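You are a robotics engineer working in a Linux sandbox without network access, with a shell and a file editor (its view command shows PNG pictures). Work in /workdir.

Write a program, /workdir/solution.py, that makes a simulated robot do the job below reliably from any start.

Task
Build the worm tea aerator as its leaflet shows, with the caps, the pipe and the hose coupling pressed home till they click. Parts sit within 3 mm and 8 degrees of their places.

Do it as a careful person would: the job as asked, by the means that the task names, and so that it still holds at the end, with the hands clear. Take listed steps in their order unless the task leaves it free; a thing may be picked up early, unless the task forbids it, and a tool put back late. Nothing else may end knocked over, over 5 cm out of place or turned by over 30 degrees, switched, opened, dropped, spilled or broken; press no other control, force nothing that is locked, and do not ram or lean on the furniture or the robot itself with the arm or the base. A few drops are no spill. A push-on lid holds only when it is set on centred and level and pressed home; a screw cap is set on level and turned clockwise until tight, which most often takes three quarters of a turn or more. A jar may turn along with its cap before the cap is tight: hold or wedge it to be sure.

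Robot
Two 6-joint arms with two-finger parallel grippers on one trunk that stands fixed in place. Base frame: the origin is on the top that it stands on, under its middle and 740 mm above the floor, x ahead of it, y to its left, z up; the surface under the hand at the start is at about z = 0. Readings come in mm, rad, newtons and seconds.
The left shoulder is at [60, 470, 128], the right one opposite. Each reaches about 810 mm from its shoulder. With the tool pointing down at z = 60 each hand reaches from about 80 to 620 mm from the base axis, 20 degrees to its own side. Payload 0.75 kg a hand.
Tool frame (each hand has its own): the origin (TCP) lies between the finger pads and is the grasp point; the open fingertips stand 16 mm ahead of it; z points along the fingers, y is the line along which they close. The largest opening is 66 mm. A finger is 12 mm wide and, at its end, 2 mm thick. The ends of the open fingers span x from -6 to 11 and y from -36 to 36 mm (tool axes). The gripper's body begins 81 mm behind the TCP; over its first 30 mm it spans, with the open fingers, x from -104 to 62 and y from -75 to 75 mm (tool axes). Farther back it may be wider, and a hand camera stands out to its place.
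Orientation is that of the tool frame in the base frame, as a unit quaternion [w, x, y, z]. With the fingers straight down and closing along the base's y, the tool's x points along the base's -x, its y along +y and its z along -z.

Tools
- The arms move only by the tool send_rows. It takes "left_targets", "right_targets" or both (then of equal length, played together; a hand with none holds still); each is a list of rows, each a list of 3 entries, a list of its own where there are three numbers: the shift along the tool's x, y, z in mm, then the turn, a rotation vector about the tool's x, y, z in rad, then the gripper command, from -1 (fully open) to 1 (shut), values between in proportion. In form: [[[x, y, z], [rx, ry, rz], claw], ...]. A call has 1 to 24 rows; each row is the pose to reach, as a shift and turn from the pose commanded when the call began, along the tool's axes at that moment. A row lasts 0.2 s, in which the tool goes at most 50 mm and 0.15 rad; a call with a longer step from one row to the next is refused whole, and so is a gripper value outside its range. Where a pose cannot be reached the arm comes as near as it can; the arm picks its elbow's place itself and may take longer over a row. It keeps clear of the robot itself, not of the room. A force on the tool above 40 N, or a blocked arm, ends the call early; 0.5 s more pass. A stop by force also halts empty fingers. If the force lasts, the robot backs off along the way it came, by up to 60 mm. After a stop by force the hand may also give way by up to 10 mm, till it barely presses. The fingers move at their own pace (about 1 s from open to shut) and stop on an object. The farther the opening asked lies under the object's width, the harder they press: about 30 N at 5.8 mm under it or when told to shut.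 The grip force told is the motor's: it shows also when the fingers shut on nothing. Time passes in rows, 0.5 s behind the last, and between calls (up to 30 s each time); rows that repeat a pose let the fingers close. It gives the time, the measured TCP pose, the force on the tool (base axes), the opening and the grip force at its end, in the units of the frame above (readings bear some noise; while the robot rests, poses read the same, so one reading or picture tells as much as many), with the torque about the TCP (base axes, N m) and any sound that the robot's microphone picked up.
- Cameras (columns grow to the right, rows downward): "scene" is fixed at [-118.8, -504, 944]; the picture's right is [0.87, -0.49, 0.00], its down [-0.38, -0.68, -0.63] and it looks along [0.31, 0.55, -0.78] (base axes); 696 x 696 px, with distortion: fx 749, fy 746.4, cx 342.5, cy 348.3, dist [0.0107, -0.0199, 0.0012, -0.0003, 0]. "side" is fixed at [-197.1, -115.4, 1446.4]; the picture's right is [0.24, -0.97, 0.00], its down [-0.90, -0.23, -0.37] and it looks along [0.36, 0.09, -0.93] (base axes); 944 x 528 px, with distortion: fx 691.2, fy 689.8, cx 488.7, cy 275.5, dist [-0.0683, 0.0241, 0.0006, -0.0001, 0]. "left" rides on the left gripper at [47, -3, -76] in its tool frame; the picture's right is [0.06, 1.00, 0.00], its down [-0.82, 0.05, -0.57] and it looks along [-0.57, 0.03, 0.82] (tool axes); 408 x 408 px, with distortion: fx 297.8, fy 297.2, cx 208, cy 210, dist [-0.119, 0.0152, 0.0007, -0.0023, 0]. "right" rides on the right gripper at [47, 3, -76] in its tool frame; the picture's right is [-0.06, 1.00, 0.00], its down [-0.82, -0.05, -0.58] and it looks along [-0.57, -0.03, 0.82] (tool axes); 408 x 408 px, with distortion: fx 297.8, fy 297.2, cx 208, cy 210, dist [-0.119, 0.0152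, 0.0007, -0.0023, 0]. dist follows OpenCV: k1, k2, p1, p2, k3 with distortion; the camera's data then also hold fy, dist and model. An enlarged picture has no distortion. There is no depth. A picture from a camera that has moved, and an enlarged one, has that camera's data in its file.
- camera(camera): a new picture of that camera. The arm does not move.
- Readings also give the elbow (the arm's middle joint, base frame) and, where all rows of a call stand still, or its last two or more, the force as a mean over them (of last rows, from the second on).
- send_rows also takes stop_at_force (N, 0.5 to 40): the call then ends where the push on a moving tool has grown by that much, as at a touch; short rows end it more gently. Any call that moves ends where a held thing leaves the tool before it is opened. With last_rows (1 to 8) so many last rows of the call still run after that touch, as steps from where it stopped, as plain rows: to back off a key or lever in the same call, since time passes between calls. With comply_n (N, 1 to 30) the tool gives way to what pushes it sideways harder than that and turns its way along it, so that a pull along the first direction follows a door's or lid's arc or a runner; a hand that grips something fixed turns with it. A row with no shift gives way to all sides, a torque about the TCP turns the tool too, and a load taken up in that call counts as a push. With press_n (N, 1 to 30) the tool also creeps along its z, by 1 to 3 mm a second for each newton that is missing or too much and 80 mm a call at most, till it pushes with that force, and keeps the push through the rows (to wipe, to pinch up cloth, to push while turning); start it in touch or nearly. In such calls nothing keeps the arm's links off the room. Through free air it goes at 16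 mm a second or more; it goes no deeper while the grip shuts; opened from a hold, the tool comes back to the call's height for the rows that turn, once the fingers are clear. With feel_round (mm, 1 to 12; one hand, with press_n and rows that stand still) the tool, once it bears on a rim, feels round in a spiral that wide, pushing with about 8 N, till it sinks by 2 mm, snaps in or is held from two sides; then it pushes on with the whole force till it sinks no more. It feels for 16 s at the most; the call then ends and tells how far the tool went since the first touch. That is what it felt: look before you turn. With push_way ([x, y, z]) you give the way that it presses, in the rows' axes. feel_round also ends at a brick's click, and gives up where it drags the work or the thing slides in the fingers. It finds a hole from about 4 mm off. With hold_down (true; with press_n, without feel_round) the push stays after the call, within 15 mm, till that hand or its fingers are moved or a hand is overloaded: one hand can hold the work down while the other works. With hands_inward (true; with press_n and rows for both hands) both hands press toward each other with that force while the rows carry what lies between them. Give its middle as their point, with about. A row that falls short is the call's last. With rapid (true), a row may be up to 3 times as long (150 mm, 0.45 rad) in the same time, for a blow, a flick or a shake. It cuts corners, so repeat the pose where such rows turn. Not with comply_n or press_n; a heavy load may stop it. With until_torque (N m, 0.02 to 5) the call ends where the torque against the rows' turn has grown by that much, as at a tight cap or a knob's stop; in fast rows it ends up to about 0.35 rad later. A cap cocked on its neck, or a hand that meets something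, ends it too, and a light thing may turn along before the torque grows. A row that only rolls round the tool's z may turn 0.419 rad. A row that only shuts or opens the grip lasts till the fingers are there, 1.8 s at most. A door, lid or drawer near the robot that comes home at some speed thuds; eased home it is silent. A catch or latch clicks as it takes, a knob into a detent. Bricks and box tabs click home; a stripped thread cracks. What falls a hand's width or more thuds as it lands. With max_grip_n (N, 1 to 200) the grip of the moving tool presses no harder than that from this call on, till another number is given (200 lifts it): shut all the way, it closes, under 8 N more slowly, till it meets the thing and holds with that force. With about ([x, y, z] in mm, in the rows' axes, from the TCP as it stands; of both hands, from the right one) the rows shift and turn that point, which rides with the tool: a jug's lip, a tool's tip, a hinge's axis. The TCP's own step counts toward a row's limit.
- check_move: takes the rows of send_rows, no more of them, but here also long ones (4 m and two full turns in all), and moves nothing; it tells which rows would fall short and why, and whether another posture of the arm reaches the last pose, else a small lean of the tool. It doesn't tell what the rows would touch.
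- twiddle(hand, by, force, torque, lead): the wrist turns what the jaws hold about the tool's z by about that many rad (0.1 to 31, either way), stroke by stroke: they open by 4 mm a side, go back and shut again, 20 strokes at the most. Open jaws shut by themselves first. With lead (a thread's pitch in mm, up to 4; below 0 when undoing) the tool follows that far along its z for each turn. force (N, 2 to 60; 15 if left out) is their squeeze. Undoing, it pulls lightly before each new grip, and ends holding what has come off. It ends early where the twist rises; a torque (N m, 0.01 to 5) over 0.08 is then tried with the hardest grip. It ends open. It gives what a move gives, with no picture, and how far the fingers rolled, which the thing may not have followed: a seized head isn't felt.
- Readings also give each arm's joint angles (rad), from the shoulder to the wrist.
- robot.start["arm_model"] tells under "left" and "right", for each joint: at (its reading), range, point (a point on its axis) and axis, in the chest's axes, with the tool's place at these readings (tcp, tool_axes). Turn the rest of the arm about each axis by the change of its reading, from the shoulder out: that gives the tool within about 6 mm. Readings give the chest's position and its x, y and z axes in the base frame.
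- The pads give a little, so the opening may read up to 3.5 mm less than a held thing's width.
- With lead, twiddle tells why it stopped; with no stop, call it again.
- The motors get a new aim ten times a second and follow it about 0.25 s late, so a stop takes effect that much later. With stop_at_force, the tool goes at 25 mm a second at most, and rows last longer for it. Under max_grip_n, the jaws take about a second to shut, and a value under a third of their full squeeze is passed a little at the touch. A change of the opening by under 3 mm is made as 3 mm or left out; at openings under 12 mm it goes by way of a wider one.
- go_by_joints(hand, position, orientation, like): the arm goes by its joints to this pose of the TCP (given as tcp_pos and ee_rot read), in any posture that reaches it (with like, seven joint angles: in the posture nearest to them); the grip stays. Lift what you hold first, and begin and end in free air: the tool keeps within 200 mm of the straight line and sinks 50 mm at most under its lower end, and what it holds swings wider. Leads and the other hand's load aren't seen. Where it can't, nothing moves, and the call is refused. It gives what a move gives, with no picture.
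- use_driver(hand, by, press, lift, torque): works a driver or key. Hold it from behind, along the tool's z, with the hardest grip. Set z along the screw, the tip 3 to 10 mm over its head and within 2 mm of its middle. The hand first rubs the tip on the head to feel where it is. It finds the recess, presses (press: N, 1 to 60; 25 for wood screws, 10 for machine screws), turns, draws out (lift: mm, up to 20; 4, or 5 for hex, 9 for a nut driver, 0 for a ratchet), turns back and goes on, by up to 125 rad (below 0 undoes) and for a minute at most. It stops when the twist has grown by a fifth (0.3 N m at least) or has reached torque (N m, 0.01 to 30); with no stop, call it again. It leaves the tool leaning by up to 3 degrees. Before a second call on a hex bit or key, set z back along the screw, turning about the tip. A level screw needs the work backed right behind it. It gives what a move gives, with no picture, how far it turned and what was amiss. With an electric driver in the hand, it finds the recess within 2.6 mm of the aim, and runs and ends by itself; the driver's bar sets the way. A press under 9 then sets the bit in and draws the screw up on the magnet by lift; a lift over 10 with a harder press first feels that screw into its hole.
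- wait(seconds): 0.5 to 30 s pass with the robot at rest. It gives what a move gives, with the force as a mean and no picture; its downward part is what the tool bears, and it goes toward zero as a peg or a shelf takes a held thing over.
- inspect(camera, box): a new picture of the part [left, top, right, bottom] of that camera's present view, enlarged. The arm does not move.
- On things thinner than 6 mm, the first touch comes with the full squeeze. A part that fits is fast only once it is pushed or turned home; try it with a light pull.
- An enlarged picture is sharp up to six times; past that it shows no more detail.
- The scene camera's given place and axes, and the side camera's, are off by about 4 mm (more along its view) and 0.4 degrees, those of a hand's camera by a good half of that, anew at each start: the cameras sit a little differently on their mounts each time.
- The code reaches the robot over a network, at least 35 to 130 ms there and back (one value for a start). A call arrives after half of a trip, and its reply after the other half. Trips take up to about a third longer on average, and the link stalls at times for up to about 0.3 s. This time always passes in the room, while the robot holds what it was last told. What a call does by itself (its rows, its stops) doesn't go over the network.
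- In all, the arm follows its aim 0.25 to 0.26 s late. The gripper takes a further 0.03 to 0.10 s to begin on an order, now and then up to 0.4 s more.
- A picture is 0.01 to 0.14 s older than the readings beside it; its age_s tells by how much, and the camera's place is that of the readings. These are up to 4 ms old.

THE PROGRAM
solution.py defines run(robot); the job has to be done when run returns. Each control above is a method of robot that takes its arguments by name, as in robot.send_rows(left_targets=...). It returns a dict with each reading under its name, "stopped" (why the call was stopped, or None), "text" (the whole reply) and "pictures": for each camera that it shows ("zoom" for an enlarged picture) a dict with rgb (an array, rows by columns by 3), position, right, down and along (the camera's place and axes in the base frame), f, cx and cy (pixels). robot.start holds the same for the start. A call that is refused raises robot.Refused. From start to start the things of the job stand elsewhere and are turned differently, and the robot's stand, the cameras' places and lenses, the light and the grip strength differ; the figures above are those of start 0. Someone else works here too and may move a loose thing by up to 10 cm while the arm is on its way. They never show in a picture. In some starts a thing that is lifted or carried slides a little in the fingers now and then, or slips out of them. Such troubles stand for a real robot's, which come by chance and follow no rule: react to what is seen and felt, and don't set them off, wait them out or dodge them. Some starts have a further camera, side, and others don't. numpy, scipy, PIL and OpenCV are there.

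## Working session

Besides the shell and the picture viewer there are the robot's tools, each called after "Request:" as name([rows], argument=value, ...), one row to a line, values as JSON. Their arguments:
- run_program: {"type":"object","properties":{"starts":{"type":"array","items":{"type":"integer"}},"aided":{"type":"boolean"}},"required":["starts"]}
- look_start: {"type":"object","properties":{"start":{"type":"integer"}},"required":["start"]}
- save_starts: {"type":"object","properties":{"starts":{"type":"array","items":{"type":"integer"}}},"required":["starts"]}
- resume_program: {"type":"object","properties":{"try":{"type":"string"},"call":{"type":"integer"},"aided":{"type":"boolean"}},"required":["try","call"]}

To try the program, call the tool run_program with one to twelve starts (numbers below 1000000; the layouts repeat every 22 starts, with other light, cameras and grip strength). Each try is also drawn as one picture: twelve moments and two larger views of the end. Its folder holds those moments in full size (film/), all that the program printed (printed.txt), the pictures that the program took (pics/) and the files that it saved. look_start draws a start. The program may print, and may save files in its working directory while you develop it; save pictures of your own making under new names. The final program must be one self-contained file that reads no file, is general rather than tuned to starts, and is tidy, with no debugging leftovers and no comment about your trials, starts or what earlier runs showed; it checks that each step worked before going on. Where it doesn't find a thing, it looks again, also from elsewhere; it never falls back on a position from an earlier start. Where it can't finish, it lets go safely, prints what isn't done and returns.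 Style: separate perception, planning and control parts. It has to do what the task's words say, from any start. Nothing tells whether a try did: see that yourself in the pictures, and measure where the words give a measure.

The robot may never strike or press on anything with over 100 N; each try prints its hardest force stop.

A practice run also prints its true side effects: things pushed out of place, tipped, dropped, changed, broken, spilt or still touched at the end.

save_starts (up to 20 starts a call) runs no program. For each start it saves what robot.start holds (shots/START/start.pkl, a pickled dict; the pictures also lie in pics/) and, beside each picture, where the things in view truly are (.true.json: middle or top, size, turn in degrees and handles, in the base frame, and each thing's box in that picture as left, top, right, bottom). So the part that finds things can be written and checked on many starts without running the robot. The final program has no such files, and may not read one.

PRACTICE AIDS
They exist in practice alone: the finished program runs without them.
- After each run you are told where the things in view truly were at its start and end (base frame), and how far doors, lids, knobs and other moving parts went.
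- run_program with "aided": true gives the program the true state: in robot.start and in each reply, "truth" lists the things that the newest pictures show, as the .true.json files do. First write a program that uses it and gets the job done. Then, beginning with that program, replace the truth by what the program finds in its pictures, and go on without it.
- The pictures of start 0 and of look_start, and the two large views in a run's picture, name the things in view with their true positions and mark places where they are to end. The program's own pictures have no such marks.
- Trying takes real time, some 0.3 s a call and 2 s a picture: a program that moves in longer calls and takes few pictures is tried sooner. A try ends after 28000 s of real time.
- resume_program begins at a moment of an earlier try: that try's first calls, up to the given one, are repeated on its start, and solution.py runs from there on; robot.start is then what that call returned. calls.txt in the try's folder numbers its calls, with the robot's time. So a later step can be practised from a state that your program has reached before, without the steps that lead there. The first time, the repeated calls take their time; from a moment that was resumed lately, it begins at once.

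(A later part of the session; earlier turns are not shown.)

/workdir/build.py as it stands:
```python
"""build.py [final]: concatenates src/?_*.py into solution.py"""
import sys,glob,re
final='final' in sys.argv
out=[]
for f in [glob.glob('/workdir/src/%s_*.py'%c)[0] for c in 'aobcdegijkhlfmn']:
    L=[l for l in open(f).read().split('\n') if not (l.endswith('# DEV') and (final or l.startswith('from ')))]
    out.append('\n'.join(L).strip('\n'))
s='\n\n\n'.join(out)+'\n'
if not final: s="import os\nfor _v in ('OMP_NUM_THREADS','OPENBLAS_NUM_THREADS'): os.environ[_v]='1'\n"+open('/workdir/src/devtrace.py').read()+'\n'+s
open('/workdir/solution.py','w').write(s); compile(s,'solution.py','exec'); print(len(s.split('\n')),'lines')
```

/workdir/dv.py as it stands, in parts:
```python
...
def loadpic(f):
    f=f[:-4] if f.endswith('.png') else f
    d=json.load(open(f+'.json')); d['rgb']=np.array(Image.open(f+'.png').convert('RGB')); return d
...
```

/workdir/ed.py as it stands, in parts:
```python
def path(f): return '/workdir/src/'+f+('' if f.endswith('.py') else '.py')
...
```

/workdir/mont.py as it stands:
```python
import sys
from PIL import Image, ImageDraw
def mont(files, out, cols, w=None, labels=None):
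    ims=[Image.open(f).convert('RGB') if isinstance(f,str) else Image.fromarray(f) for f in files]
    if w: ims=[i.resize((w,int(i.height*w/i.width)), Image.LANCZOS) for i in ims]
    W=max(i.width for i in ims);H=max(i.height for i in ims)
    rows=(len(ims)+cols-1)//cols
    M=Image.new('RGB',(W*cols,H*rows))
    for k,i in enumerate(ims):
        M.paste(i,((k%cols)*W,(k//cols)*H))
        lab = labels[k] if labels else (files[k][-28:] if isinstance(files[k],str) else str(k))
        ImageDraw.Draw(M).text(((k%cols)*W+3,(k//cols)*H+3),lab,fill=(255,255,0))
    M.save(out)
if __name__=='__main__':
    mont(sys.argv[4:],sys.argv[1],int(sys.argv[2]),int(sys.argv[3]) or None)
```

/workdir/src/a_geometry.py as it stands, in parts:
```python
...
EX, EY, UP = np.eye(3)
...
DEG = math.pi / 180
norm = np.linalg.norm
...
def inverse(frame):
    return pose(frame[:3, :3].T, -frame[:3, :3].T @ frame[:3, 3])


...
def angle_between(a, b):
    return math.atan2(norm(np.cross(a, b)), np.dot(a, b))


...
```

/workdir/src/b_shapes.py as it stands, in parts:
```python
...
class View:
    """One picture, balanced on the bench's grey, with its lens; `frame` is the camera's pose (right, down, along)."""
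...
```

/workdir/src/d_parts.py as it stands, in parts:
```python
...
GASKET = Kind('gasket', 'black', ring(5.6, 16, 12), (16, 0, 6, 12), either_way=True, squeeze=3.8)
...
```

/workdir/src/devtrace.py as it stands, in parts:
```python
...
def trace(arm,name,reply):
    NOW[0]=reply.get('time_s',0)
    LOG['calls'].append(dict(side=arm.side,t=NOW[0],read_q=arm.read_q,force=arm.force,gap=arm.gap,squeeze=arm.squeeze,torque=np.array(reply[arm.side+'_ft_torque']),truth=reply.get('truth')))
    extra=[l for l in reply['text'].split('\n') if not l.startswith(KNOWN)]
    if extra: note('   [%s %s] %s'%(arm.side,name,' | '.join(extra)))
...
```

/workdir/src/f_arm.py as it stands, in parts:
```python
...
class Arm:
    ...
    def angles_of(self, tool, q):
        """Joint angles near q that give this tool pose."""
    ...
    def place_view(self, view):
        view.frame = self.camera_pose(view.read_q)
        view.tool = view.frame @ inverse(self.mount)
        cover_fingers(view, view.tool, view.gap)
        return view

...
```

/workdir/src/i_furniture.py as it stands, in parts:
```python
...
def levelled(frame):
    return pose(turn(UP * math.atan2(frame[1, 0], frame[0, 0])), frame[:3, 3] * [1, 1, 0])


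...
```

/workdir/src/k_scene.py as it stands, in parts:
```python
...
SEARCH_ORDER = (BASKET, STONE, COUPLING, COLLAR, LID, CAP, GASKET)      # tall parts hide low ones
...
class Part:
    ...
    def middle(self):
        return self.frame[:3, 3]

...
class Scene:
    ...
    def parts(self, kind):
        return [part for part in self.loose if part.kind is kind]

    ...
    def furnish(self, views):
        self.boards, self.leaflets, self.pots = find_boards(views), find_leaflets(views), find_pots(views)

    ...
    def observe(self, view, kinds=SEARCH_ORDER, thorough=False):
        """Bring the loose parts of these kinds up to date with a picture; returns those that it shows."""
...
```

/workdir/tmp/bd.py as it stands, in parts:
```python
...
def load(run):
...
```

View /workdir/runs/042_start133/film.png

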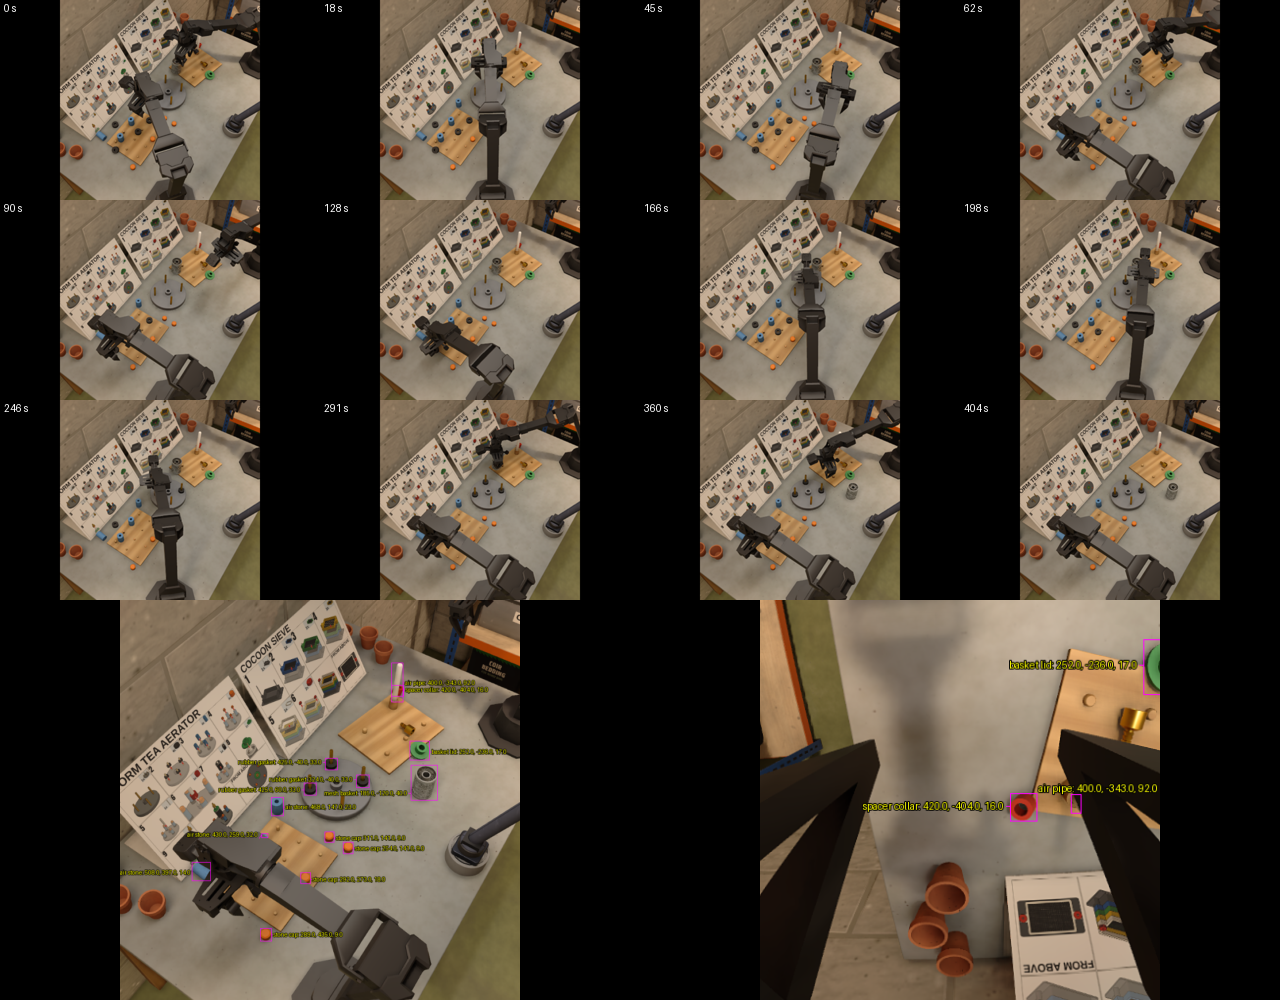

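```bash
cd /workdir; ls runs/042_start133/pics/*.png | wc -l; ls runs/042_start133/pics/*.png | sed 's/.*\///' | sort -n | tail -42 | tr '\n' ' '; cat src/j_spot.py; sed -n 95,260p src/k_scene.py
```

```text
64
058_zoom.png 060_zoom.png 064_right.png 066_right.png 069_right.png 071_right.png 074_right.png 076_right.png 079_right.png 083_left.png 085_left.png 094_left.png 097_left.png 105_left.png 112_left.png 115_left.png 117_left.png 127_left.png 129_left.png 132_left.png 139_left.png 141_left.png 144_left.png 153_left.png 155_left.png 159_left.png 166_left.png 204_right.png 206_right.png 213_right.png 242_right.png 243_zoom.png 246_right.png 247_zoom.png 266_right.png 267_zoom.png 287_right.png 288_zoom.png 308_right.png 309_zoom.png 329_right.png 330_zoom.png from i_furniture import *  # DEV

# ======================================================================================
# Perception: finding a part in a picture
# ======================================================================================


def resting_axes(kind):
    """Ways in which a part may have come to rest: upright, propped up, lying and upside down."""
    propped = [unit(UP + 0.4 * level(k * math.pi / 3)) for k in range(6)]
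    lying = [level(k * math.pi / 8) for k in range(8)]
    axes = [UP] + propped + lying
    return axes if kind.either_way else axes + [-axis for axis in axes]


def colour_layer(view, kind):
    if kind is COUPLING:
        return cv2.morphologyEx(view.paint('brass'), cv2.MORPH_CLOSE, np.ones((9, 9), np.uint8))
    if kind is GASKET:
        return view.paint('rubber')
    return view.paint('mesh' if kind is BASKET else kind.paint)


def coarse(view, kind, scale):
    """The view at a size that suits the search for this kind."""
    return view.reduced((1.1 if kind is BASKET else 2.2) / scale)


def filled(mask):
    contours = cv2.findContours(mask.astype(np.uint8), cv2.RETR_EXTERNAL, cv2.CHAIN_APPROX_SIMPLE)[0]
    return cv2.drawContours(np.zeros(mask.shape, np.uint8), contours, -1, 1, -1)


class Patch:
    """The pixels of a kind's colour around one place, holes filled, and those that nothing hides."""

    def __init__(self, view, kind, pixel, radius, hidden):
        self.view, self.kind = view, kind
        near = cv2.circle(np.zeros(hidden.shape, np.uint8), (int(pixel[0]), int(pixel[1])), int(radius), 1, -1)
        self.open = near & ~hidden
        self.mask = filled(self.open & (colour_layer(view, kind) > 0.45)) & self.open
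        count, labels, stats, middles = cv2.connectedComponentsWithStats(self.mask)
        self.middle = np.array(pixel, float)
        if count > 1:
            best = 1 + np.argmax(stats[1:, 4] / (1 + (norm(middles[1:] - pixel, axis=1) / radius * 3) ** 2))
            self.mask, self.middle = (labels == best).astype(np.uint8), middles[best]

    def outline(self, frame):
        return silhouette(self.view, self.kind.shape, frame) & self.open

    def overlap(self, frame):
        outline = self.outline(frame)
        return cv2.countNonZero(outline & self.mask) / max(cv2.countNonZero(outline | self.mask), 1)

    def guess(self, axis, ground):
        """The part with this axis, resting at the given height, laid over the patch."""
        z, pixel = ground + self.kind.depth(axis), self.middle
        for _ in range(2):
            frame = axis_pose(self.view.at_height(pixel, z)[0], axis)
            moments = cv2.moments(self.outline(frame), True)
            if moments['m00']:
                pixel = pixel + self.middle - np.array([moments['m10'], moments['m01']]) / moments['m00']
        return axis_pose(self.view.at_height(pixel, z)[0], axis)


def refine(view, kind, frame, others, slack=4.0, tilt=0.3):
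    """Fit a part from a guess that may be `slack` mm off."""
    first = float(np.clip(slack * view.scale(frame[:3, 3]), 4, 24))
    spans = [span for span in (first, 0.7 * first, 0.45 * first, 0.25 * first) if span > 3.2] + [3, 2]
    belief = (frame, firmness([2 * slack, 2 * slack, slack], tilt))
    return Fit([view], kind.shape, frame, spans, belief, others)


def banding(view, frame):
    """How well the basket's mesh and its plain bands, narrow below and wide above, show where this pose has them."""
    angle = np.arange(0, 2 * math.pi, 0.016)
    radial = np.c_[np.cos(angle), np.sin(angle), 0 * angle]
    points = 27.5 * radial + UP * (BASKET_WALL[:, :1, None] - BASKET.half)
    px = view.pixels(carry(frame, points))
    shown = (unit(carry(inverse(frame), view.eye) - points) * radial).sum(-1) > 0.3
    shown &= view.shows(carry(frame, points)) & (sample(view.covered, px) < 0.5)
    shown &= np.roll(shown, 4, 1) & np.roll(shown, -4, 1)
    light = np.log(sample(view.tone, px).mean(-1) + 15)
    ripple = np.abs(2 * light - np.roll(light, 4, 1) - np.roll(light, -4, 1))
    rough = ramp((ripple * shown).sum(1) / (shown.sum(1) + 1), 0.06, 0.12)
    return np.mean((shown.sum(1) > 15) * (2 * rough - 1) * BASKET_WALL[:, 1])


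def basket_score(view, fit):
    return fit.score + 0.25 * banding(view, fit.frame)


def polish(view, kind, fit, others, reach=6.0, loyalty=0.0):
    """The basket's rings lie so close that a fit may rest on the wrong ones: try shifted fits, at `loyalty` a mm."""
    start = fit.frame
    for _ in range(2 if kind is BASKET else 0):
        fits = [refine(view, kind, frame, others, 1.5, 0.1) for frame in alignments(view, kind.shape, fit.frame, reach, others)]
        fit = max([fit] + fits, key=lambda fit: basket_score(view, fit) - loyalty * norm(fit.frame[:3, 3] - start[:3, 3]))
    return fit


def fit_basket(view, frame, others):
    """The basket's best fit near a pose; unless it stands upright, its ends may have been mistaken for each other."""
    guesses = [frame] + [axis_pose(frame[:3, 3], -frame[:3, 2])] * int(frame[2, 2] < 0.7)
    fits = [refine(view, BASKET, guess, others, 1.5, 0.08) for guess in guesses]
    fits = [polish(view, BASKET, fit, others, 4.0, loyalty=0.015) for fit in fits]
    return max(fits, key=lambda fit: basket_score(view, fit))


def identify(view, patch, ground, others, known=None, thorough=False):
    """The pose that best explains a patch of the (coarse) view: its fit, with `overlap` and `merit` added."""
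    kind = patch.kind

    def judged(guess, likely):
        fit = refine(patch.view, kind, guess, others)
        if view is not patch.view:
            fit = refine(view, kind, fit.frame, others, slack=1.2, tilt=0.1)
        if kind is BASKET and likely:
            fits = [polish(view, kind, start, others) for start in (fit, refine(view, kind, guess, others, 1.5, 0.03))]
            fit = max(fits, key=lambda fit: fit.score)
        fit.overlap = patch.overlap(fit.frame)
        afloat = max(abs(fit.frame[2, 3] - kind.depth(fit.frame[:3, 2]) - ground) - 9, 0)
        fit.merit = fit.score + 0.5 * fit.overlap - 0.02 * afloat
        return fit

    fits = [] if known is None else [judged(known, True)]
    if fits and fits[0].score > 0.75 and fits[0].overlap > 0.8 and not thorough:
        return fits[0]
    guesses = [patch.guess(axis, ground) for axis in resting_axes(kind)]
    usual = [abs(guess[2, 2]) < 0.01 if kind is COUPLING else abs(guess[2, 2]) > 0.99 for guess in guesses]
    overlaps = np.array([patch.overlap(guess) for guess in guesses]) + 0.1 * np.array(usual)
    if overlaps.max() < 0.5 and not fits:
        return None
    tried = []
    for index in np.argsort(-overlaps):
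        if (thorough or len(tried) < 6) and all(guesses[index][:3, 2] @ axis < 0.97 for axis in tried):
            fits.append(judged(guesses[index], index == 0))
            tried.append(guesses[index][:3, 2])
    most = max(fit.count for fit in fits) + 1
    best = max(fits, key=lambda fit: fit.merit - fit.score + (fit.support - 0.35 * fit.count) / most)
    return max(best, judged(best.frame, True), key=lambda fit: fit.merit) if kind in (BASKET, COUPLING) else best


def seeds(view, kind, free, scale):
    """Pixels amid patches of the kind's colour that are about as large as the part, the best first."""
    size = kind.radius * scale
    mask = filled(free & (colour_layer(view, kind) > 0.45))
    width = cv2.distanceTransform(cv2.copyMakeBorder(mask, 1, 1, 1, 1, cv2.BORDER_CONSTANT), cv2.DIST_L2, 3)[1:-1, 1:-1]
    least = 0.5 * min(kind.radius, kind.half + 4) * scale
    wide = cv2.dilate((width > 1.9 * size).astype(np.uint8), np.ones((int(5 * size) | 1,) * 2, np.uint8))
    width, found = cv2.GaussianBlur(width * (1 - wide), (0, 0), 1.5), []
    while width.max() > least and len(found) < 8:
        row, column = np.unravel_index(np.argmax(width), width.shape)
        found.append(np.array([column, row]))
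        cv2.circle(width, (int(column), int(row)), int(1.3 * size), 0, -1)
    return found


def fallen_pipes(view, free, scale, ground):
    """Guesses at a lying pipe, one from each end of each long, pale bar among the free pixels."""
    light = view.tone.min(2)
    around = cv2.morphologyEx(light, cv2.MORPH_OPEN, cv2.getStructuringElement(cv2.MORPH_ELLIPSE, (int(26 * scale) | 1,) * 2))
    pale = free & (light > 1.12 * around) & (light > 0.9 * np.median(light[free])) & (view.paint('grey') > 0.3)
    pale = cv2.morphologyEx(pale.astype(np.uint8), cv2.MORPH_OPEN, np.ones((max(int(4 * scale), 2),) * 2, np.uint8))
    for contour in cv2.findContours(pale, cv2.RETR_EXTERNAL, cv2.CHAIN_APPROX_NONE)[0]:
        corners = cv2.boxPoints(cv2.minAreaRect(contour))
        corners = np.roll(corners, int(norm(corners[0] - corners[1]) > norm(corners[1] - corners[2])), 0)
        ends = view.at_height([corners[:2].mean(0), corners[2:].mean(0)], 20.0)
        ends = [view.at_height(view.pixels(end), ground(end) + PIPE.radius)[0] for end in ends]
        if 70 < norm(ends[0] - ends[1]) < 200 and norm(corners[0] - corners[1]) < 28 * scale:
            for end, other in (ends, ends[::-1]):
                yield axis_pose(end + unit(other - end) * PIPE.half, other - end)


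def standing_pipes(view, places):
    """Guesses at an upright pipe: the places on the ground above which both its sides and its top show best."""
    away = unit((places - view.eye) * [1, 1, 0])
    side = np.cross(UP, away)

    def edge(out, z):
        px = [view.pixels(places + UP * z + out * (PIPE.radius + step))[None] for step in (-1.5, 1.5)]
        inner, outer = (sample(view.tone, pixels)[0] for pixels in px)
        contrast = norm(inner - outer, axis=-1) / (inner.mean(-1) + 40)
        shown = view.shows(places + UP * z) * (sample(view.covered, px[0])[0] < 0.5)
        return shown * contrast / (contrast + 0.08) * sample(view.paint('white'), px[0])[0]
    top = 2 * PIPE.half - 2
    total = sum(np.sqrt(edge(side, z) * edge(-side, z)) for z in np.arange(10, top, 15))
    total += 2 * edge(away, top) + edge(-away, top)
    for _ in range(6):
        place = places[np.argmax(total)]
        total[norm(places - place, axis=1) < 12] = 0
        yield pose(None, place + UP * PIPE.half)


def fit_pipe(view, frame, others):
    """The pipe's best fit near a pose, from which it may have been shifted a little or tipped about its foot."""
    fit = refine(view, PIPE, frame, others, 4.0, tilt=0.08)
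    if fit.even_score > 0.75:
        return fit
    foot = carry(frame, PIPE.mouth)
    axes = [unit(frame[:3, 2] + 0.06 * frame[:3, :3] @ level(k * math.pi / 3)) for k in range(6)]
    guesses = [axis_pose(foot + axis * PIPE.half, axis) for axis in axes] + alignments(view, PIPE.shape, frame, 12, others)
    return max([fit] + [refine(view, PIPE, guess, others, 4.0, tilt=0.08) for guess in guesses], key=lambda fit: fit.even_score)
    def resting(self, part):
        """The part's pose put right by what it must rest on: level if nearly so, and touching table, board or deck."""
        axis = part.axis
        if abs(axis[2]) > math.cos(6 * DEG):
            axis = UP * np.sign(axis[2])
        elif abs(axis[2]) < math.sin(4 * DEG):
            axis = unit(axis * [1, 1, 0])
        lowest = part.middle[2] - part.kind.depth(axis)
        floors = [DECK] if self.ground(part.middle) == DECK else (
            [BOARD_TOP] * any(board.covers(part.middle, 4) for board in self.boards)
            + [0.0] * (not any(board.covers(part.middle, -part.kind.size) for board in self.boards)))
        rise = min((floor - lowest for floor in floors), key=abs)
        return axis_pose(part.middle + UP * np.clip(rise, -4, 3 if part.kind is PIPE else 12), axis)

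    def ground(self, point, border=0.0):
        """Height of what lies under a point, halfway on a board's edge; the deck counts as wider by `border`."""
        if norm((point - self.base[:3, 3])[:2]) < DECK_RADIUS + border:
            return DECK
        return sum(BOARD_TOP / 2 * board.covers(point, edge) for board in self.boards for edge in (-12, 12))

    def on_bench(self, points):
        """Could a loose part lie at these points?"""
        x, y = points[..., 0], points[..., 1]
        free = (x > -60) & (x < 640) & (np.abs(y) < 640) & (np.hypot(x, y) > 62) & (np.hypot(x - 60, np.abs(y) - 470) > 100)
        for leaflet in self.leaflets:
            local = carry(inverse(leaflet), points)
            free &= (local[..., 0] < 12) | (np.abs(local[..., 1]) > 245)
        for pot in self.pots:
            free &= np.hypot(x - pot[0], y - pot[1]) > 42
        return free

    def assembly(self, without=None):
        """Shape and pose of the base with what is built on it."""
        shape = base_shape([seat for seat in self.built if seat is not without]) if without in self.built else self.base_shape
        return shape, self.base

    def neighbours(self, point, without=None):
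        """Shapes and poses that may hide a part at the point."""
        shapes = [(part.kind.shape, part.frame) for part in self.loose
                  if part is not without and norm((part.middle - point)[:2]) < 3 * part.kind.size + 30]
        shapes += [(board.pegs, board.frame) for board in self.boards if board.covers(point, 30)]
        return shapes + [self.assembly()] * int(norm((self.base[:3, 3] - point)[:2]) < 150)

    def outlook(self, view):
        """Of a picture: the pixels that show the bench nearby, those that are hidden, and the spot in its middle."""
        grid = np.stack(np.meshgrid(np.arange(4, view.width, 8), np.arange(4, view.height, 8)), -1)
        spots = view.at_height(grid, 12.0).reshape(*grid.shape[:2], 3)
        near = self.on_bench(spots) & (norm(spots - view.eye, axis=-1) < 1.35 * view.eye[2] + 40)
        hidden = view.covered > 0.5
        for shape, frame in ([self.assembly()] + [(POT, pose(None, pot)) for pot in self.pots]
                             + [(PIPE_HOLDER, board.frame) for board in self.boards if board.pegs is LARGE_PEGS]):
            hidden |= footprint(view, shape, frame)
        return resized(near, view), hidden, spots[len(spots) // 2, spots.shape[1] // 2]

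    def observe(self, view, kinds=SEARCH_ORDER, thorough=False):
        """Bring the loose parts of these kinds up to date with a picture; returns those that it shows."""
        near, hidden, middle = self.outlook(view)
        seen = []
        for kind in SEARCH_ORDER:
            small = coarse(view, kind, view.scale(middle))
            if kind in kinds:
                for pixel in seeds(small, kind, resized(near, small) & ~resized(hidden, small), small.scale(middle)):
                    part = self.spot(view, small, kind, pixel, resized(hidden, small), seen, thorough)
                    if part:
                        seen.append(part)
                        hidden |= footprint(view, kind.shape, part.last_seen)
            for part in [part for part in self.parts(kind) if part not in seen]:
                if self.is_gone(small, part, resized(hidden, small)):
                    self.forget(part)
                else:
                    hidden |= footprint(view, kind.shape, part.frame)
        return seen

    def spot(self, view, small, kind, pixel, hidden, seen, thorough):
        """The part, known or new, at a pixel of the coarse view; or None."""
        if hidden[pixel[1], pixel[0]]:
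            return None
        point = small.at_height(pixel, 5 + kind.half)[0]

        def apart(part):
            return norm(part.middle - small.at_height(pixel, part.middle[2])[0])
        close = [part for part in self.parts(kind) if part not in seen and apart(part) < kind.size + 6]
        known = min(close, key=apart, default=None)
        patch = Patch(small, kind, pixel, (2 if kind is COUPLING else 1.6) * kind.size * small.scale(point), hidden)
        low, high = self.ground(point, -10), self.ground(small.at_height(pixel, DECK + kind.half)[0], 3)
        grounds = [low] * int(low < DECK) + [high] * int(high == DECK)
        others = self.neighbours(point, known)
        fits = [(identify(view, patch, ground, others, known and known.frame, thorough), ground) for ground in grounds]
        fits = [fit for fit, ground in fits if fit and (self.ground(fit.frame[:3, 3]) == DECK) == (ground == DECK)]
        fit = max(fits, key=lambda fit: fit.merit, default=None)
        if not fit:
            return None
        whole = silhouette(small, kind.shape, fit.frame)
        shown = (whole & ~hidden).sum() / max(whole.sum(), 1) * view.shows(kind.corners(fit.frame)).mean()
        mark(view, kind.name, fit.frame, fit.score, fit.overlap, fit.merit, shown)  # DEV
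        if fit.merit < LEAST_MERIT.get(kind, 0.9) or shown < 0.6 or not self.on_bench(fit.frame[:3, 3]):
            return None
        sharpness = view.scale(point) ** 0.5 * shown ** 2 * fit.merit ** 2
        twin = next((part for part in self.parts(kind) if norm(part.middle - fit.frame[:3, 3]) < 1.2 * kind.radius), None)
        if twin in seen:
            return None
        part = twin or known or Part(kind, fit.frame)
        if sharpness > 0.8 * part.sharpness or norm(part.middle - fit.frame[:3, 3]) > 12:
            part.frame, part.sharpness = fit.frame, sharpness
        part.last_seen, part.merit = fit.frame, fit.merit
        part.sightings.append(Sighting(view, fit))
        if part not in self.loose:
            self.loose.append(part)
        return part

    def is_gone(self, view, part, hidden):
        """Does the picture show the part's place bare?"""
        whole = silhouette(view, part.kind.shape, part.frame) > 0
        shown = whole & ~hidden
        if not view.shows(part.middle, 12) or shown.sum() <= 0.6 * whole.sum():
            return False
        return colour_layer(view, part.kind)[shown].mean() < 0.15

    def follow(self, view, part):
        """Is the part still where it was, to a few millimetres? Its pose is then taken from this picture."""
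        kind, others = part.kind, self.neighbours(part.middle, part)
        if kind in (PIPE, BASKET):
            fit = (fit_pipe if kind is PIPE else fit_basket)(view, part.frame, others)
        else:
            fit = refine(view, kind, part.frame, others, 4.0, tilt=0.08)
        mark(view, part.kind.name, fit.frame, fit.score, fit.count)  # DEV
        note('   follow', fit.score, fit.outline_score, fit.even_score, fit.count, fit.frame[:3, 3] - part.middle)  # DEV
        if max(fit.score, fit.outline_score - 0.05) < (0.6 if kind is PIPE else 0.45) or fit.count < 25:
            return False
        part.frame = self.bedded(view, fit.frame) if kind is PIPE else fit.frame
        part.sharpness = view.scale(part.middle) ** 0.5 * 1.5
        return True

    def bedded(self, view, frame):
        """The pipe's pose; if it lies, its ends are moved along their lines of sight till it rests as low as it can."""
        if abs(frame[2, 2]) > 0.6:
            return frame
        ends = carry(frame, [PIPE.mouth, -PIPE.mouth]) - view.eye
        heights = PIPE.radius + np.array(sorted(itertools.product(np.arange(0, 70, 1.5), repeat=2), key=sum))
        ends = view.eye + ends * ((heights - view.eye[2]) / ends[:, 2])[..., None]
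        undersides = np.linspace(ends[:, 0], ends[:, 1], 25, axis=1) - UP * (PIPE.radius - 0.5)
        first, second = ends[np.argmax(clearance(undersides, 0.0, self.floors(), enough=1.0) > 0)]
        return axis_pose((first + second) / 2, second - first)

    def refit_base(self, view, shape=None, doubt=6.0):
        """The base's pose as this picture has it; it is expected within about `doubt` mm of where it was."""
        shape = shape or self.base_shape
        first = float(np.clip(5 * view.scale(self.base[:3, 3] + UP * 70), 5, 20))
        belief = (self.base, firmness([doubt, doubt, 0.9], [0.006, 0.006, 0.008]))
        fit = Fit([view], shape, self.base, (first, first, 0.7 * first, 0.45 * first, 3, 2, 2), belief)
        mark(view, 'base', fit.frame, fit.score, fit.count, shape)  # DEV
        note('   base', fit.score, fit.count, difference(fit.frame, self.base) * [1, 1, 1, 57, 57, 57])  # DEV
        if fit.score > 0.45 and fit.count >= 20:
            self.base = levelled(fit.frame)
            return fit.frame
        if fit.count >= 20 and self.base_checks < 1 + (fit.score < 0.3):
            raise Lost('the base is not where it was')
        return self.base

    def height_over(self, view, seat):
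        """How far a part stands above its seat in this picture, or None if it does not show on its post or socket."""
        base = self.refit_base(view, self.assembly(seat)[0])
        home, others = base @ seat.frame, [(self.assembly(seat)[0], base)]
        heights = np.arange(0, seat.travel + 3, 6)
        for some, tilt, least in ((heights[:3], 0.03, 0.55), (heights, 0.06, 0.45)):
            guesses = [shifted(home, UP * height) for height in some]
```

```bash
cd /workdir; P=runs/042_start133/pics; python3 mont.py tmp/m.png 4 360 $P/204_right.png $P/242_right.png $P/243_zoom.png $P/246_right.png $P/247_zoom.png $P/266_right.png $P/329_right.png $P/330_zoom.png; sed -n 335,362p solution.py
```

```text
    def paint(self, name):
        """How much each pixel looks like a material, from 0 to 1."""
        if name in ('mesh', 'rubber') and name not in self.paints:
            self.paints[name] = getattr(self, name)()
        if name not in self.paints:
            logs = np.log(self.tone + 4)
            warm, cool = logs[..., 0] - logs[..., 1], logs[..., 2] - logs[..., 1]
            self.paints[name] = PAINTS[name](warm, cool, self.tone.max(2)).astype(np.float32)
        return self.paints[name]

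    def rubber(self):
        """How much each pixel looks like a small black thing, and not like a shadow."""
        light = self.tone.max(2)
        size = int(45 * self.focal[0] / max(self.eye[2], 60.0)) | 1
        around = np.where(self.covered > 0.3, np.float32(100), light)
        around = cv2.morphologyEx(around, cv2.MORPH_CLOSE, np.ones((size, size), np.uint8))
        return self.paint('black') * ramp(light / (around + 1), 0.85, 0.68).astype(np.float32)

    def mesh(self):
        """How much each pixel looks like fine, colourless wire mesh."""
        grey = np.log(self.rgb.astype(np.float32).mean(2) + 15)
        detail = np.abs(cv2.GaussianBlur(grey, (0, 0), 0.6) - cv2.GaussianBlur(grey, (0, 0), 1.6))
        detail = cv2.medianBlur(np.clip(detail * 4000, 0, 255).astype(np.uint8), 11)
        usual = np.percentile(detail[::4, ::4], 20)
        return ramp(detail - usual, 20, 50).astype(np.float32) * ramp(cv2.blur(self.paint('steel'), (9, 9)), 0.4, 0.8)

    def scale(self, point):
        """Pixels to the millimetre at a point."""
```

View /workdir/tmp/m.png

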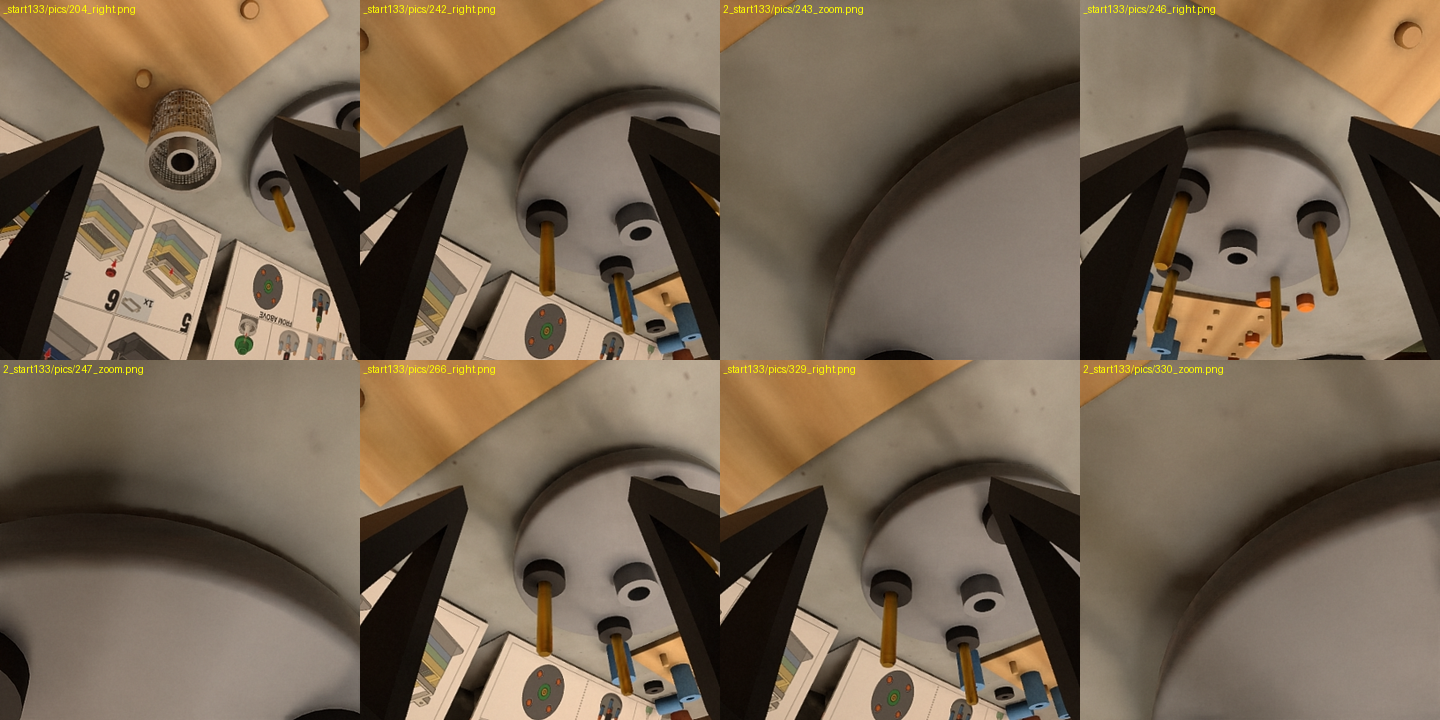

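```bash
cd /workdir; echo '{"133":{"steps":[0]}}' > tmp/dev.json; python3 build.py; cat > tmp/ph.py <<'E'
import glob,re,collections
need=dict(gasket=4,stone=4,cap=4,pipe=1,collar=1,basket=1,lid=1,coupling=1)
n=0
for f in sorted(glob.glob('/workdir/runs/0[234]*/trace.txt')):
    for l in open(f):
        if ' survey ' in l:
            n+=1; D=collections.defaultdict(list)
            for k,a in re.findall(r'(\w+)\(([^)]*)\)',l): D[k].append(a)
            for k in need:
                if len(D[k])!=need[k]: print(f.split('/')[3],k,len(D[k]),' '.join(sorted(D[k],key=lambda a:-float(a.split(';')[2]))[max(need[k]-1,0):]))
print(n)
E
python3 tmp/ph.py
```

```text
3088 lines
020_start14 gasket 5 407,199,6;3;1.2 363,-33,16;75;0.8
020_start28 basket 2 395,-217,48;0;1.4 526,600,52;155;0.5
020_start4 gasket 5 325,165,12;24;1.0 260,-86,16;76;0.8
021_start50 basket 2 395,-217,47;1;1.3 388,600,48;157;0.6
021_start51 basket 2 403,-236,49;1;1.3 491,608,24;92;0.3
021_start56 basket 2 423,-214,49;1;1.3 447,617,25;109;0.4
022_start69 gasket 5 425,427,6;0;1.4 411,-247,21;89;0.6
022_start71 basket 0 
022_start80 gasket 5 462,359,10;2;1.2 346,-29,16;74;0.9
029_start32 gasket 0 
029_start32 stone 0 
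029_start32 cap 3 
032_start72 basket 3 395,-217,49;0;1.2 388,600,49;158;0.6 525,600,52;155;0.5
032_start81 basket 2 368,-349,49;0;1.3 511,560,28;99;0.6
032_start88 gasket 5 438,435,6;0;1.4 418,-561,16;75;0.8
038_start43 gasket 5 457,163,6;4;1.2 392,-281,25;89;0.8
038_start65 gasket 5 456,162,6;4;1.3 391,-283,25;90;0.9
038_start92 gasket 5 326,165,13;29;1.4 239,-79,16;73;0.8
038_start92 cap 3 
038_start92 coupling 2 191,-167,24;91;1.2 155,304,25;9;0.7
039_start108 gasket 0 
039_start108 stone 0 
039_start108 cap 0 
039_start108 collar 0 
039_start108 basket 0 
039_start108 lid 0 
040_start103 basket 2 368,-349,49;0;1.3 509,560,32;80;0.7
040_start112 gasket 5 455,200,6;1;1.4 381,-123,16;73;0.9
87
```

Request:
run_program(starts=[133])

```text
start 133: the program ran to its end; ended at 300 s after 157 calls; force stops 0; side effects: none; picture: runs/043_start133/film.png
truly, at the start (base frame, mm): rubber gasket middle [406.0, 415.0, 13.0], turned 168.0 degrees; air stone middle [508.0, 397.0, 14.0], turned -94.0 degrees; rubber gasket middle [374.0, 280.0, 15.0], turned 176.0 degrees; air stone middle [468.0, 147.0, 23.0], turned -15.0 degrees; rubber gasket middle [495.0, 309.0, 6.0], turned 22.0 degrees; air stone middle [430.0, 259.0, 32.0], turned -90.0 degrees; rubber gasket middle [365.0, 197.0, 15.0], turned -90.0 degrees; air stone middle [418.0, 358.0, 32.0], turned 153.0 degrees; spacer collar middle [420.0, -404.0, 16.0], turned 65.0 degrees; mesh basket middle [429.0, -159.0, 49.0], turned -86.0 degrees; basket lid middle [252.0, -236.0, 17.0], turned -104.0 degrees; stone cap middle [311.0, 141.0, 9.0], turned 164.0 degrees; stone cap middle [292.0, 273.0, 18.0], turned 2.0 degrees; stone cap middle [289.0, 435.0, 9.0], turned 49.0 degrees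; stone cap middle [254.0, 141.0, 9.0], turned 83.0 degrees; air pipe middle [400.0, -343.0, 92.0], turned -102.0 degrees
truly, at the end (base frame, mm): rubber gasket middle [425.0, -40.0, 33.0], turned 36.0 degrees; air stone middle [508.0, 397.0, 14.0], turned -94.0 degrees; rubber gasket middle [325.0, 60.0, 33.0], turned -165.0 degrees; air stone middle [468.0, 147.0, 23.0], turned -15.0 degrees; rubber gasket middle [325.0, -40.0, 33.0], turned -49.0 degrees; air stone middle [429.0, 259.0, 32.0], turned -90.0 degrees; rubber gasket middle [425.0, 60.0, 33.0], turned -96.0 degrees; air stone middle [418.0, 358.0, 32.0], turned 153.0 degrees; spacer collar middle [420.0, -404.0, 16.0], turned 65.0 degrees; mesh basket middle [429.0, -159.0, 49.0], turned -86.0 degrees; basket lid middle [252.0, -236.0, 17.0], turned -104.0 degrees; stone cap middle [311.0, 141.0, 9.0], turned 164.0 degrees; stone cap middle [292.0, 273.0, 18.0], turned 2.0 degrees; stone cap middle [289.0, 435.0, 9.0], turned 49.0 degrees; stone cap middle [254.0, 141.0, 9.0], turned 83.0 degrees; air pipe middle [400.0, -343.0, 92.0], turned -102.0 degrees
Not in place or not clicked home: stone, stone, stone, stone, cap, cap, cap, cap, pipe, collar, basket, lid, coupling.
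```

```bash
cd /workdir; grep -E "survey|take|TROUBLE" runs/043_start133/trace.txt | cut -c1-700; cat > tmp/ph2.py <<'E'
"""all gasket marks that were accepted but lie on edge"""
import sys; sys.path.insert(0,'/workdir/tmp')
from bd import *
np.set_printoptions(precision=2,suppress=True,linewidth=170)
tot=0
for d in sorted(glob.glob('/workdir/runs/0[34]*/log.pkl')):
    L=pickle.load(open(d,'rb')); base=None
    for i,e in enumerate(L['views']):
        for m in e['marks']:
            if m[0]=='base': base=m[1]
    for i,e in enumerate(L['views']):
        for m in e['marks']:
            if m[0]=='gasket' and len(m)==6 and m[4]>=0.9 and m[5]>=0.6:
                tot+=1
                if abs(m[1][2,2])<0.6 and base is not None: print(d.split('/')[3],i,m[1][:3,3].round(),'tilt %.0f'%(math.acos(abs(m[1][2,2]))/DEG),'r %.0f'%norm((m[1][:3,3]-base[:3,3])[:2]),np.array(m[2:]))
print(tot)
E
python3 tmp/ph2.py | tail -70
```

```text
 103.9 c64 v26 survey basket(425,-160,48;1;1.3) stone(465,146,23;0;1.4) lid(248,-236,17;16;1.4) cap(250,140,9;0;1.2) cap(307,140,9;0;1.7) gasket(361,196,15;3;1.5) stone(426,258,32;0;1.5) gasket(492,308,6;1;1.5) gasket(370,279,15;1;1.3) cap(288,272,18;0;1.9) cap(286,434,9;1;1.3) gasket(402,414,13;31;1.3) stone(504,397,16;88;1.3) stone(415,357,31;0;1.5) gasket(397,-85,16;75;0.8) coupling(317,-284,21;92;1.2) collar(416,-405,15;24;1.4) pipe(396,-344,92;0;0.0)
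 103.9 c64 v26 take gasket [402.43 414.03  12.87] [0.02 0.51 0.86] left lean 30.00 cost 0.36 
 170.0 c87 v32 take gasket [492.43 307.67   6.1 ] [ 0.02 -0.    1.  ] left lean 20.00 cost 0.21 
 210.6 c109 v38 take gasket [361.34 195.94  15.01] [ 0.04 -0.05  1.  ] left lean 20.00 cost 0.23 
 251.5 c133 v44 take gasket [369.79 279.51  15.62] [ 0. -0.  1.] left lean 20.00 cost 0.33 
032_start54 103 [ 230. -172.   20.] tilt 73 r 185 [0.6  0.73 0.96 0.64]
032_start60 85 [144. 316.  21.] tilt 70 r 285 [0.56 0.72 0.92 0.99]
032_start72 26 [415. 342.  21.] tilt 67 r 389 [0.55 0.82 0.96 0.89]
032_start84 88 [148. 417.  16.] tilt 85 r 492 [0.7  0.6  0.99 0.67]
032_start88 25 [ 417. -561.   16.] tilt 75 r 630 [0.56 0.74 0.93 1.  ]
032_start98 86 [157. 333.  21.] tilt 86 r 346 [0.55 0.71 0.91 0.98]
034_start86 167 [ 230. -474.   21.] tilt 85 r 444 [0.68 0.7  1.03 0.67]
034_start86 191 [ 230. -475.   21.] tilt 85 r 444 [0.63 0.67 0.96 0.67]
034_start86 221 [ 233. -474.   21.] tilt 85 r 444 [0.65 0.69 0.99 0.67]
038_start43 25 [ 390. -282.   25.] tilt 89 r 297 [0.58 0.75 0.95 0.96]
038_start43 86 [115. 385.  16.] tilt 85 r 432 [0.57 0.75 0.95 0.75]
038_start65 25 [ 392. -282.   25.] tilt 90 r 297 [0.69 0.72 1.05 0.93]
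038_start65 86 [121. 391.  16.] tilt 87 r 435 [0.68 0.76 1.05 0.75]
038_start91 47 [328. 413.  20.] tilt 81 r 405 [0.54 0.72 0.9  0.82]
038_start92 23 [239. -80.  16.] tilt 73 r 98 [0.66 0.57 0.95 1.  ]
038_start92 81 [154. 239.  16.] tilt 72 r 259 [0.54 0.72 0.9  0.99]
038_start92 92 [157. 338.  19.] tilt 83 r 347 [0.52 0.79 0.91 0.96]
040_start110 76 [ 14. -51.  17.] tilt 78 r 329 [0.54 0.93 1.   0.66]
040_start110 106 [204. 324.  21.] tilt 82 r 288 [0.52 0.84 0.94 1.  ]
040_start110 106 [202. 391.  20.] tilt 82 r 352 [0.52 0.78 0.91 0.61]
040_start112 24 [ 381. -123.   16.] tilt 73 r 99 [0.62 0.74 0.99 0.98]
040_start114 91 [158. 338.  21.] tilt 85 r 347 [0.59 0.66 0.92 0.97]
041_start116 32 [414. 341.  20.] tilt 67 r 388 [0.58 0.69 0.92 0.87]
041_start116 108 [ 409. -259.   20.] tilt 78 r 237 [0.5  0.86 0.93 0.96]
043_start133 21 [397. -85.  16.] tilt 75 r 97 [0.6 0.6 0.9 1. ]
1188
```

```bash
cd /workdir; cat > tmp/ph3.py <<'E'
import sys; sys.path.insert(0,'/workdir/tmp')
from bd import *
np.set_printoptions(precision=2,suppress=True,linewidth=170)
R,view=load('043_start133')
files=[f for f in sorted(glob.glob('/workdir/runs/042_start133/pics/*.png'),key=lambda f:int(os.path.basename(f).split('_')[0])) if not os.path.basename(f).startswith('000_')]
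print(len(files),[os.path.basename(f) for f in files[:50]])
arms={s:view([i for i,e in enumerate(R.L['views']) if e['side']==s][0]).arm for s in('left','right')}
def fv(f):
    pic=loadpic(f); side='left' if 'left' in f else 'right'; arm=arms[side]
    es=[e for e in R.L['views'] if e['side']==side]
    e=min(es,key=lambda e:norm(np.array(e['pic']['position'])-pic['position'])+100*norm(np.array(e['pic']['right'])-pic['right']))
    v=View(pic,e['bench']); v.arm,v.gap=arm,e['gap']; v.read_q=e['read_q']
    for _ in range(3): v.read_q=arm.angles_of(v.told@inverse(arm.told_mount),v.read_q)
    return arm.place_view(v)
sc=Scene(); sc.base=levelled([m[1] for e in R.L['views'] for m in e['marks'] if m[0]=='base'][-1])
sv=[(f,fv(f)) for f in files if 'zoom' not in f and int(os.path.basename(f)[:3])<80]
sc.furnish([v for f,v in sv])
def show(f): print(os.path.basename(f),' '.join('(%d,%d,%d;%d;%.2f)'%(*p.middle.round(),round(angle_between(p.axis,UP)/DEG),p.sharpness) for p in sc.parts(GASKET)))
for kinds in (SEARCH_ORDER[:1],SEARCH_ORDER[1:]):
    for f,v in sv:
        sc.observe(v,kinds)
        if len(kinds)>1: show(f)
for f in files:
    if os.path.basename(f)[:3] in('083','085','112','115','139','141'): sc.observe(fv(f)); show(f)
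E
python3 tmp/ph3.py
```

```text
60 ['010_left.png', '013_zoom.png', '015_zoom.png', '018_zoom.png', '020_zoom.png', '023_zoom.png', '025_zoom.png', '029_left.png', '031_left.png', '034_left.png', '036_left.png', '039_left.png', '041_left.png', '044_left.png', '048_right.png', '050_zoom.png', '053_zoom.png', '055_zoom.png', '058_zoom.png', '060_zoom.png', '064_right.png', '066_right.png', '069_right.png', '071_right.png', '074_right.png', '076_right.png', '079_right.png', '083_left.png', '085_left.png', '094_left.png', '097_left.png', '105_left.png', '112_left.png', '115_left.png', '117_left.png', '127_left.png', '129_left.png', '132_left.png', '139_left.png', '141_left.png', '144_left.png', '153_left.png', '155_left.png', '159_left.png', '166_left.png', '204_right.png', '206_right.png', '213_right.png', '242_right.png', '243_zoom.png']
010_left.png (361,197,15;1;1.69)
029_left.png (361,197,15;1;1.69)
031_left.png (361,196,14;0;1.69) (491,308,6;0;1.65) (369,277,19;4;0.74)
034_left.png (361,196,14;0;1.69) (491,308,6;0;1.65) (369,277,19;4;0.74)
036_left.png (362,196,14;4;1.49) (493,308,5;0;1.53) (370,279,18;0;1.46) (401,414,15;30;1.55)
039_left.png (362,196,14;4;1.49) (493,308,5;0;1.53) (370,278,15;1;1.39) (402,414,14;31;1.59)
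041_left.png (362,196,14;4;1.49) (493,308,5;0;1.53) (370,278,15;1;1.39) (402,414,14;31;1.59)
044_left.png (362,196,14;4;1.49) (494,306,5;2;1.52) (370,278,15;1;1.39) (402,414,14;31;1.34)
048_right.png (362,196,14;4;1.49) (494,306,5;2;1.52) (370,278,15;1;1.39) (402,414,14;31;1.34)
064_right.png (362,196,14;4;1.49) (494,306,5;2;1.52) (370,278,15;1;1.39) (402,414,14;31;1.34)
066_right.png (362,196,14;4;1.49) (494,306,5;2;1.52) (370,278,15;1;1.39) (402,414,14;31;1.34)
069_right.png (362,196,14;4;1.49) (494,306,5;2;1.52) (370,278,15;1;1.39) (402,414,14;31;1.34)
071_right.png (362,196,14;4;1.49) (494,306,5;2;1.52) (370,278,15;1;1.39) (402,414,14;31;1.34)
074_right.png (362,196,14;4;1.49) (494,306,5;2;1.52) (370,278,15;1;1.39) (402,414,14;31;1.34)
076_right.png (362,196,14;4;1.49) (494,306,5;2;1.52) (370,278,15;1;1.39) (402,414,14;31;1.34)
079_right.png (362,196,14;4;1.49) (494,306,5;2;1.52) (370,278,15;1;1.39) (402,414,14;31;1.34)
083_left.png (362,196,14;4;1.49) (494,306,5;2;1.52) (370,278,15;1;1.39) (402,415,13;30;1.91)
085_left.png (362,196,14;4;1.49) (494,306,5;2;1.52) (370,278,15;1;1.39) (402,415,13;30;2.42)
112_left.png (362,196,14;4;1.49) (494,306,5;2;1.52) (370,278,15;1;1.39) (402,415,13;30;2.42) (421,-41,32;0;0.74)
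115_left.png (361,197,15;0;1.85) (494,306,5;2;1.52) (370,280,16;0;2.11) (402,415,13;30;2.42) (421,-41,32;0;0.74)
139_left.png (361,197,15;0;1.85) (494,306,5;2;1.52) (370,280,16;0;2.11) (402,415,13;30;2.42) (421,-41,32;0;0.74) (320,-41,32;1;0.85)
141_left.png (361,197,15;0;1.85) (494,306,5;2;1.52) (370,280,15;0;1.86) (402,415,13;30;2.42) (421,-41,32;0;0.74) (320,-41,32;1;0.85)
```

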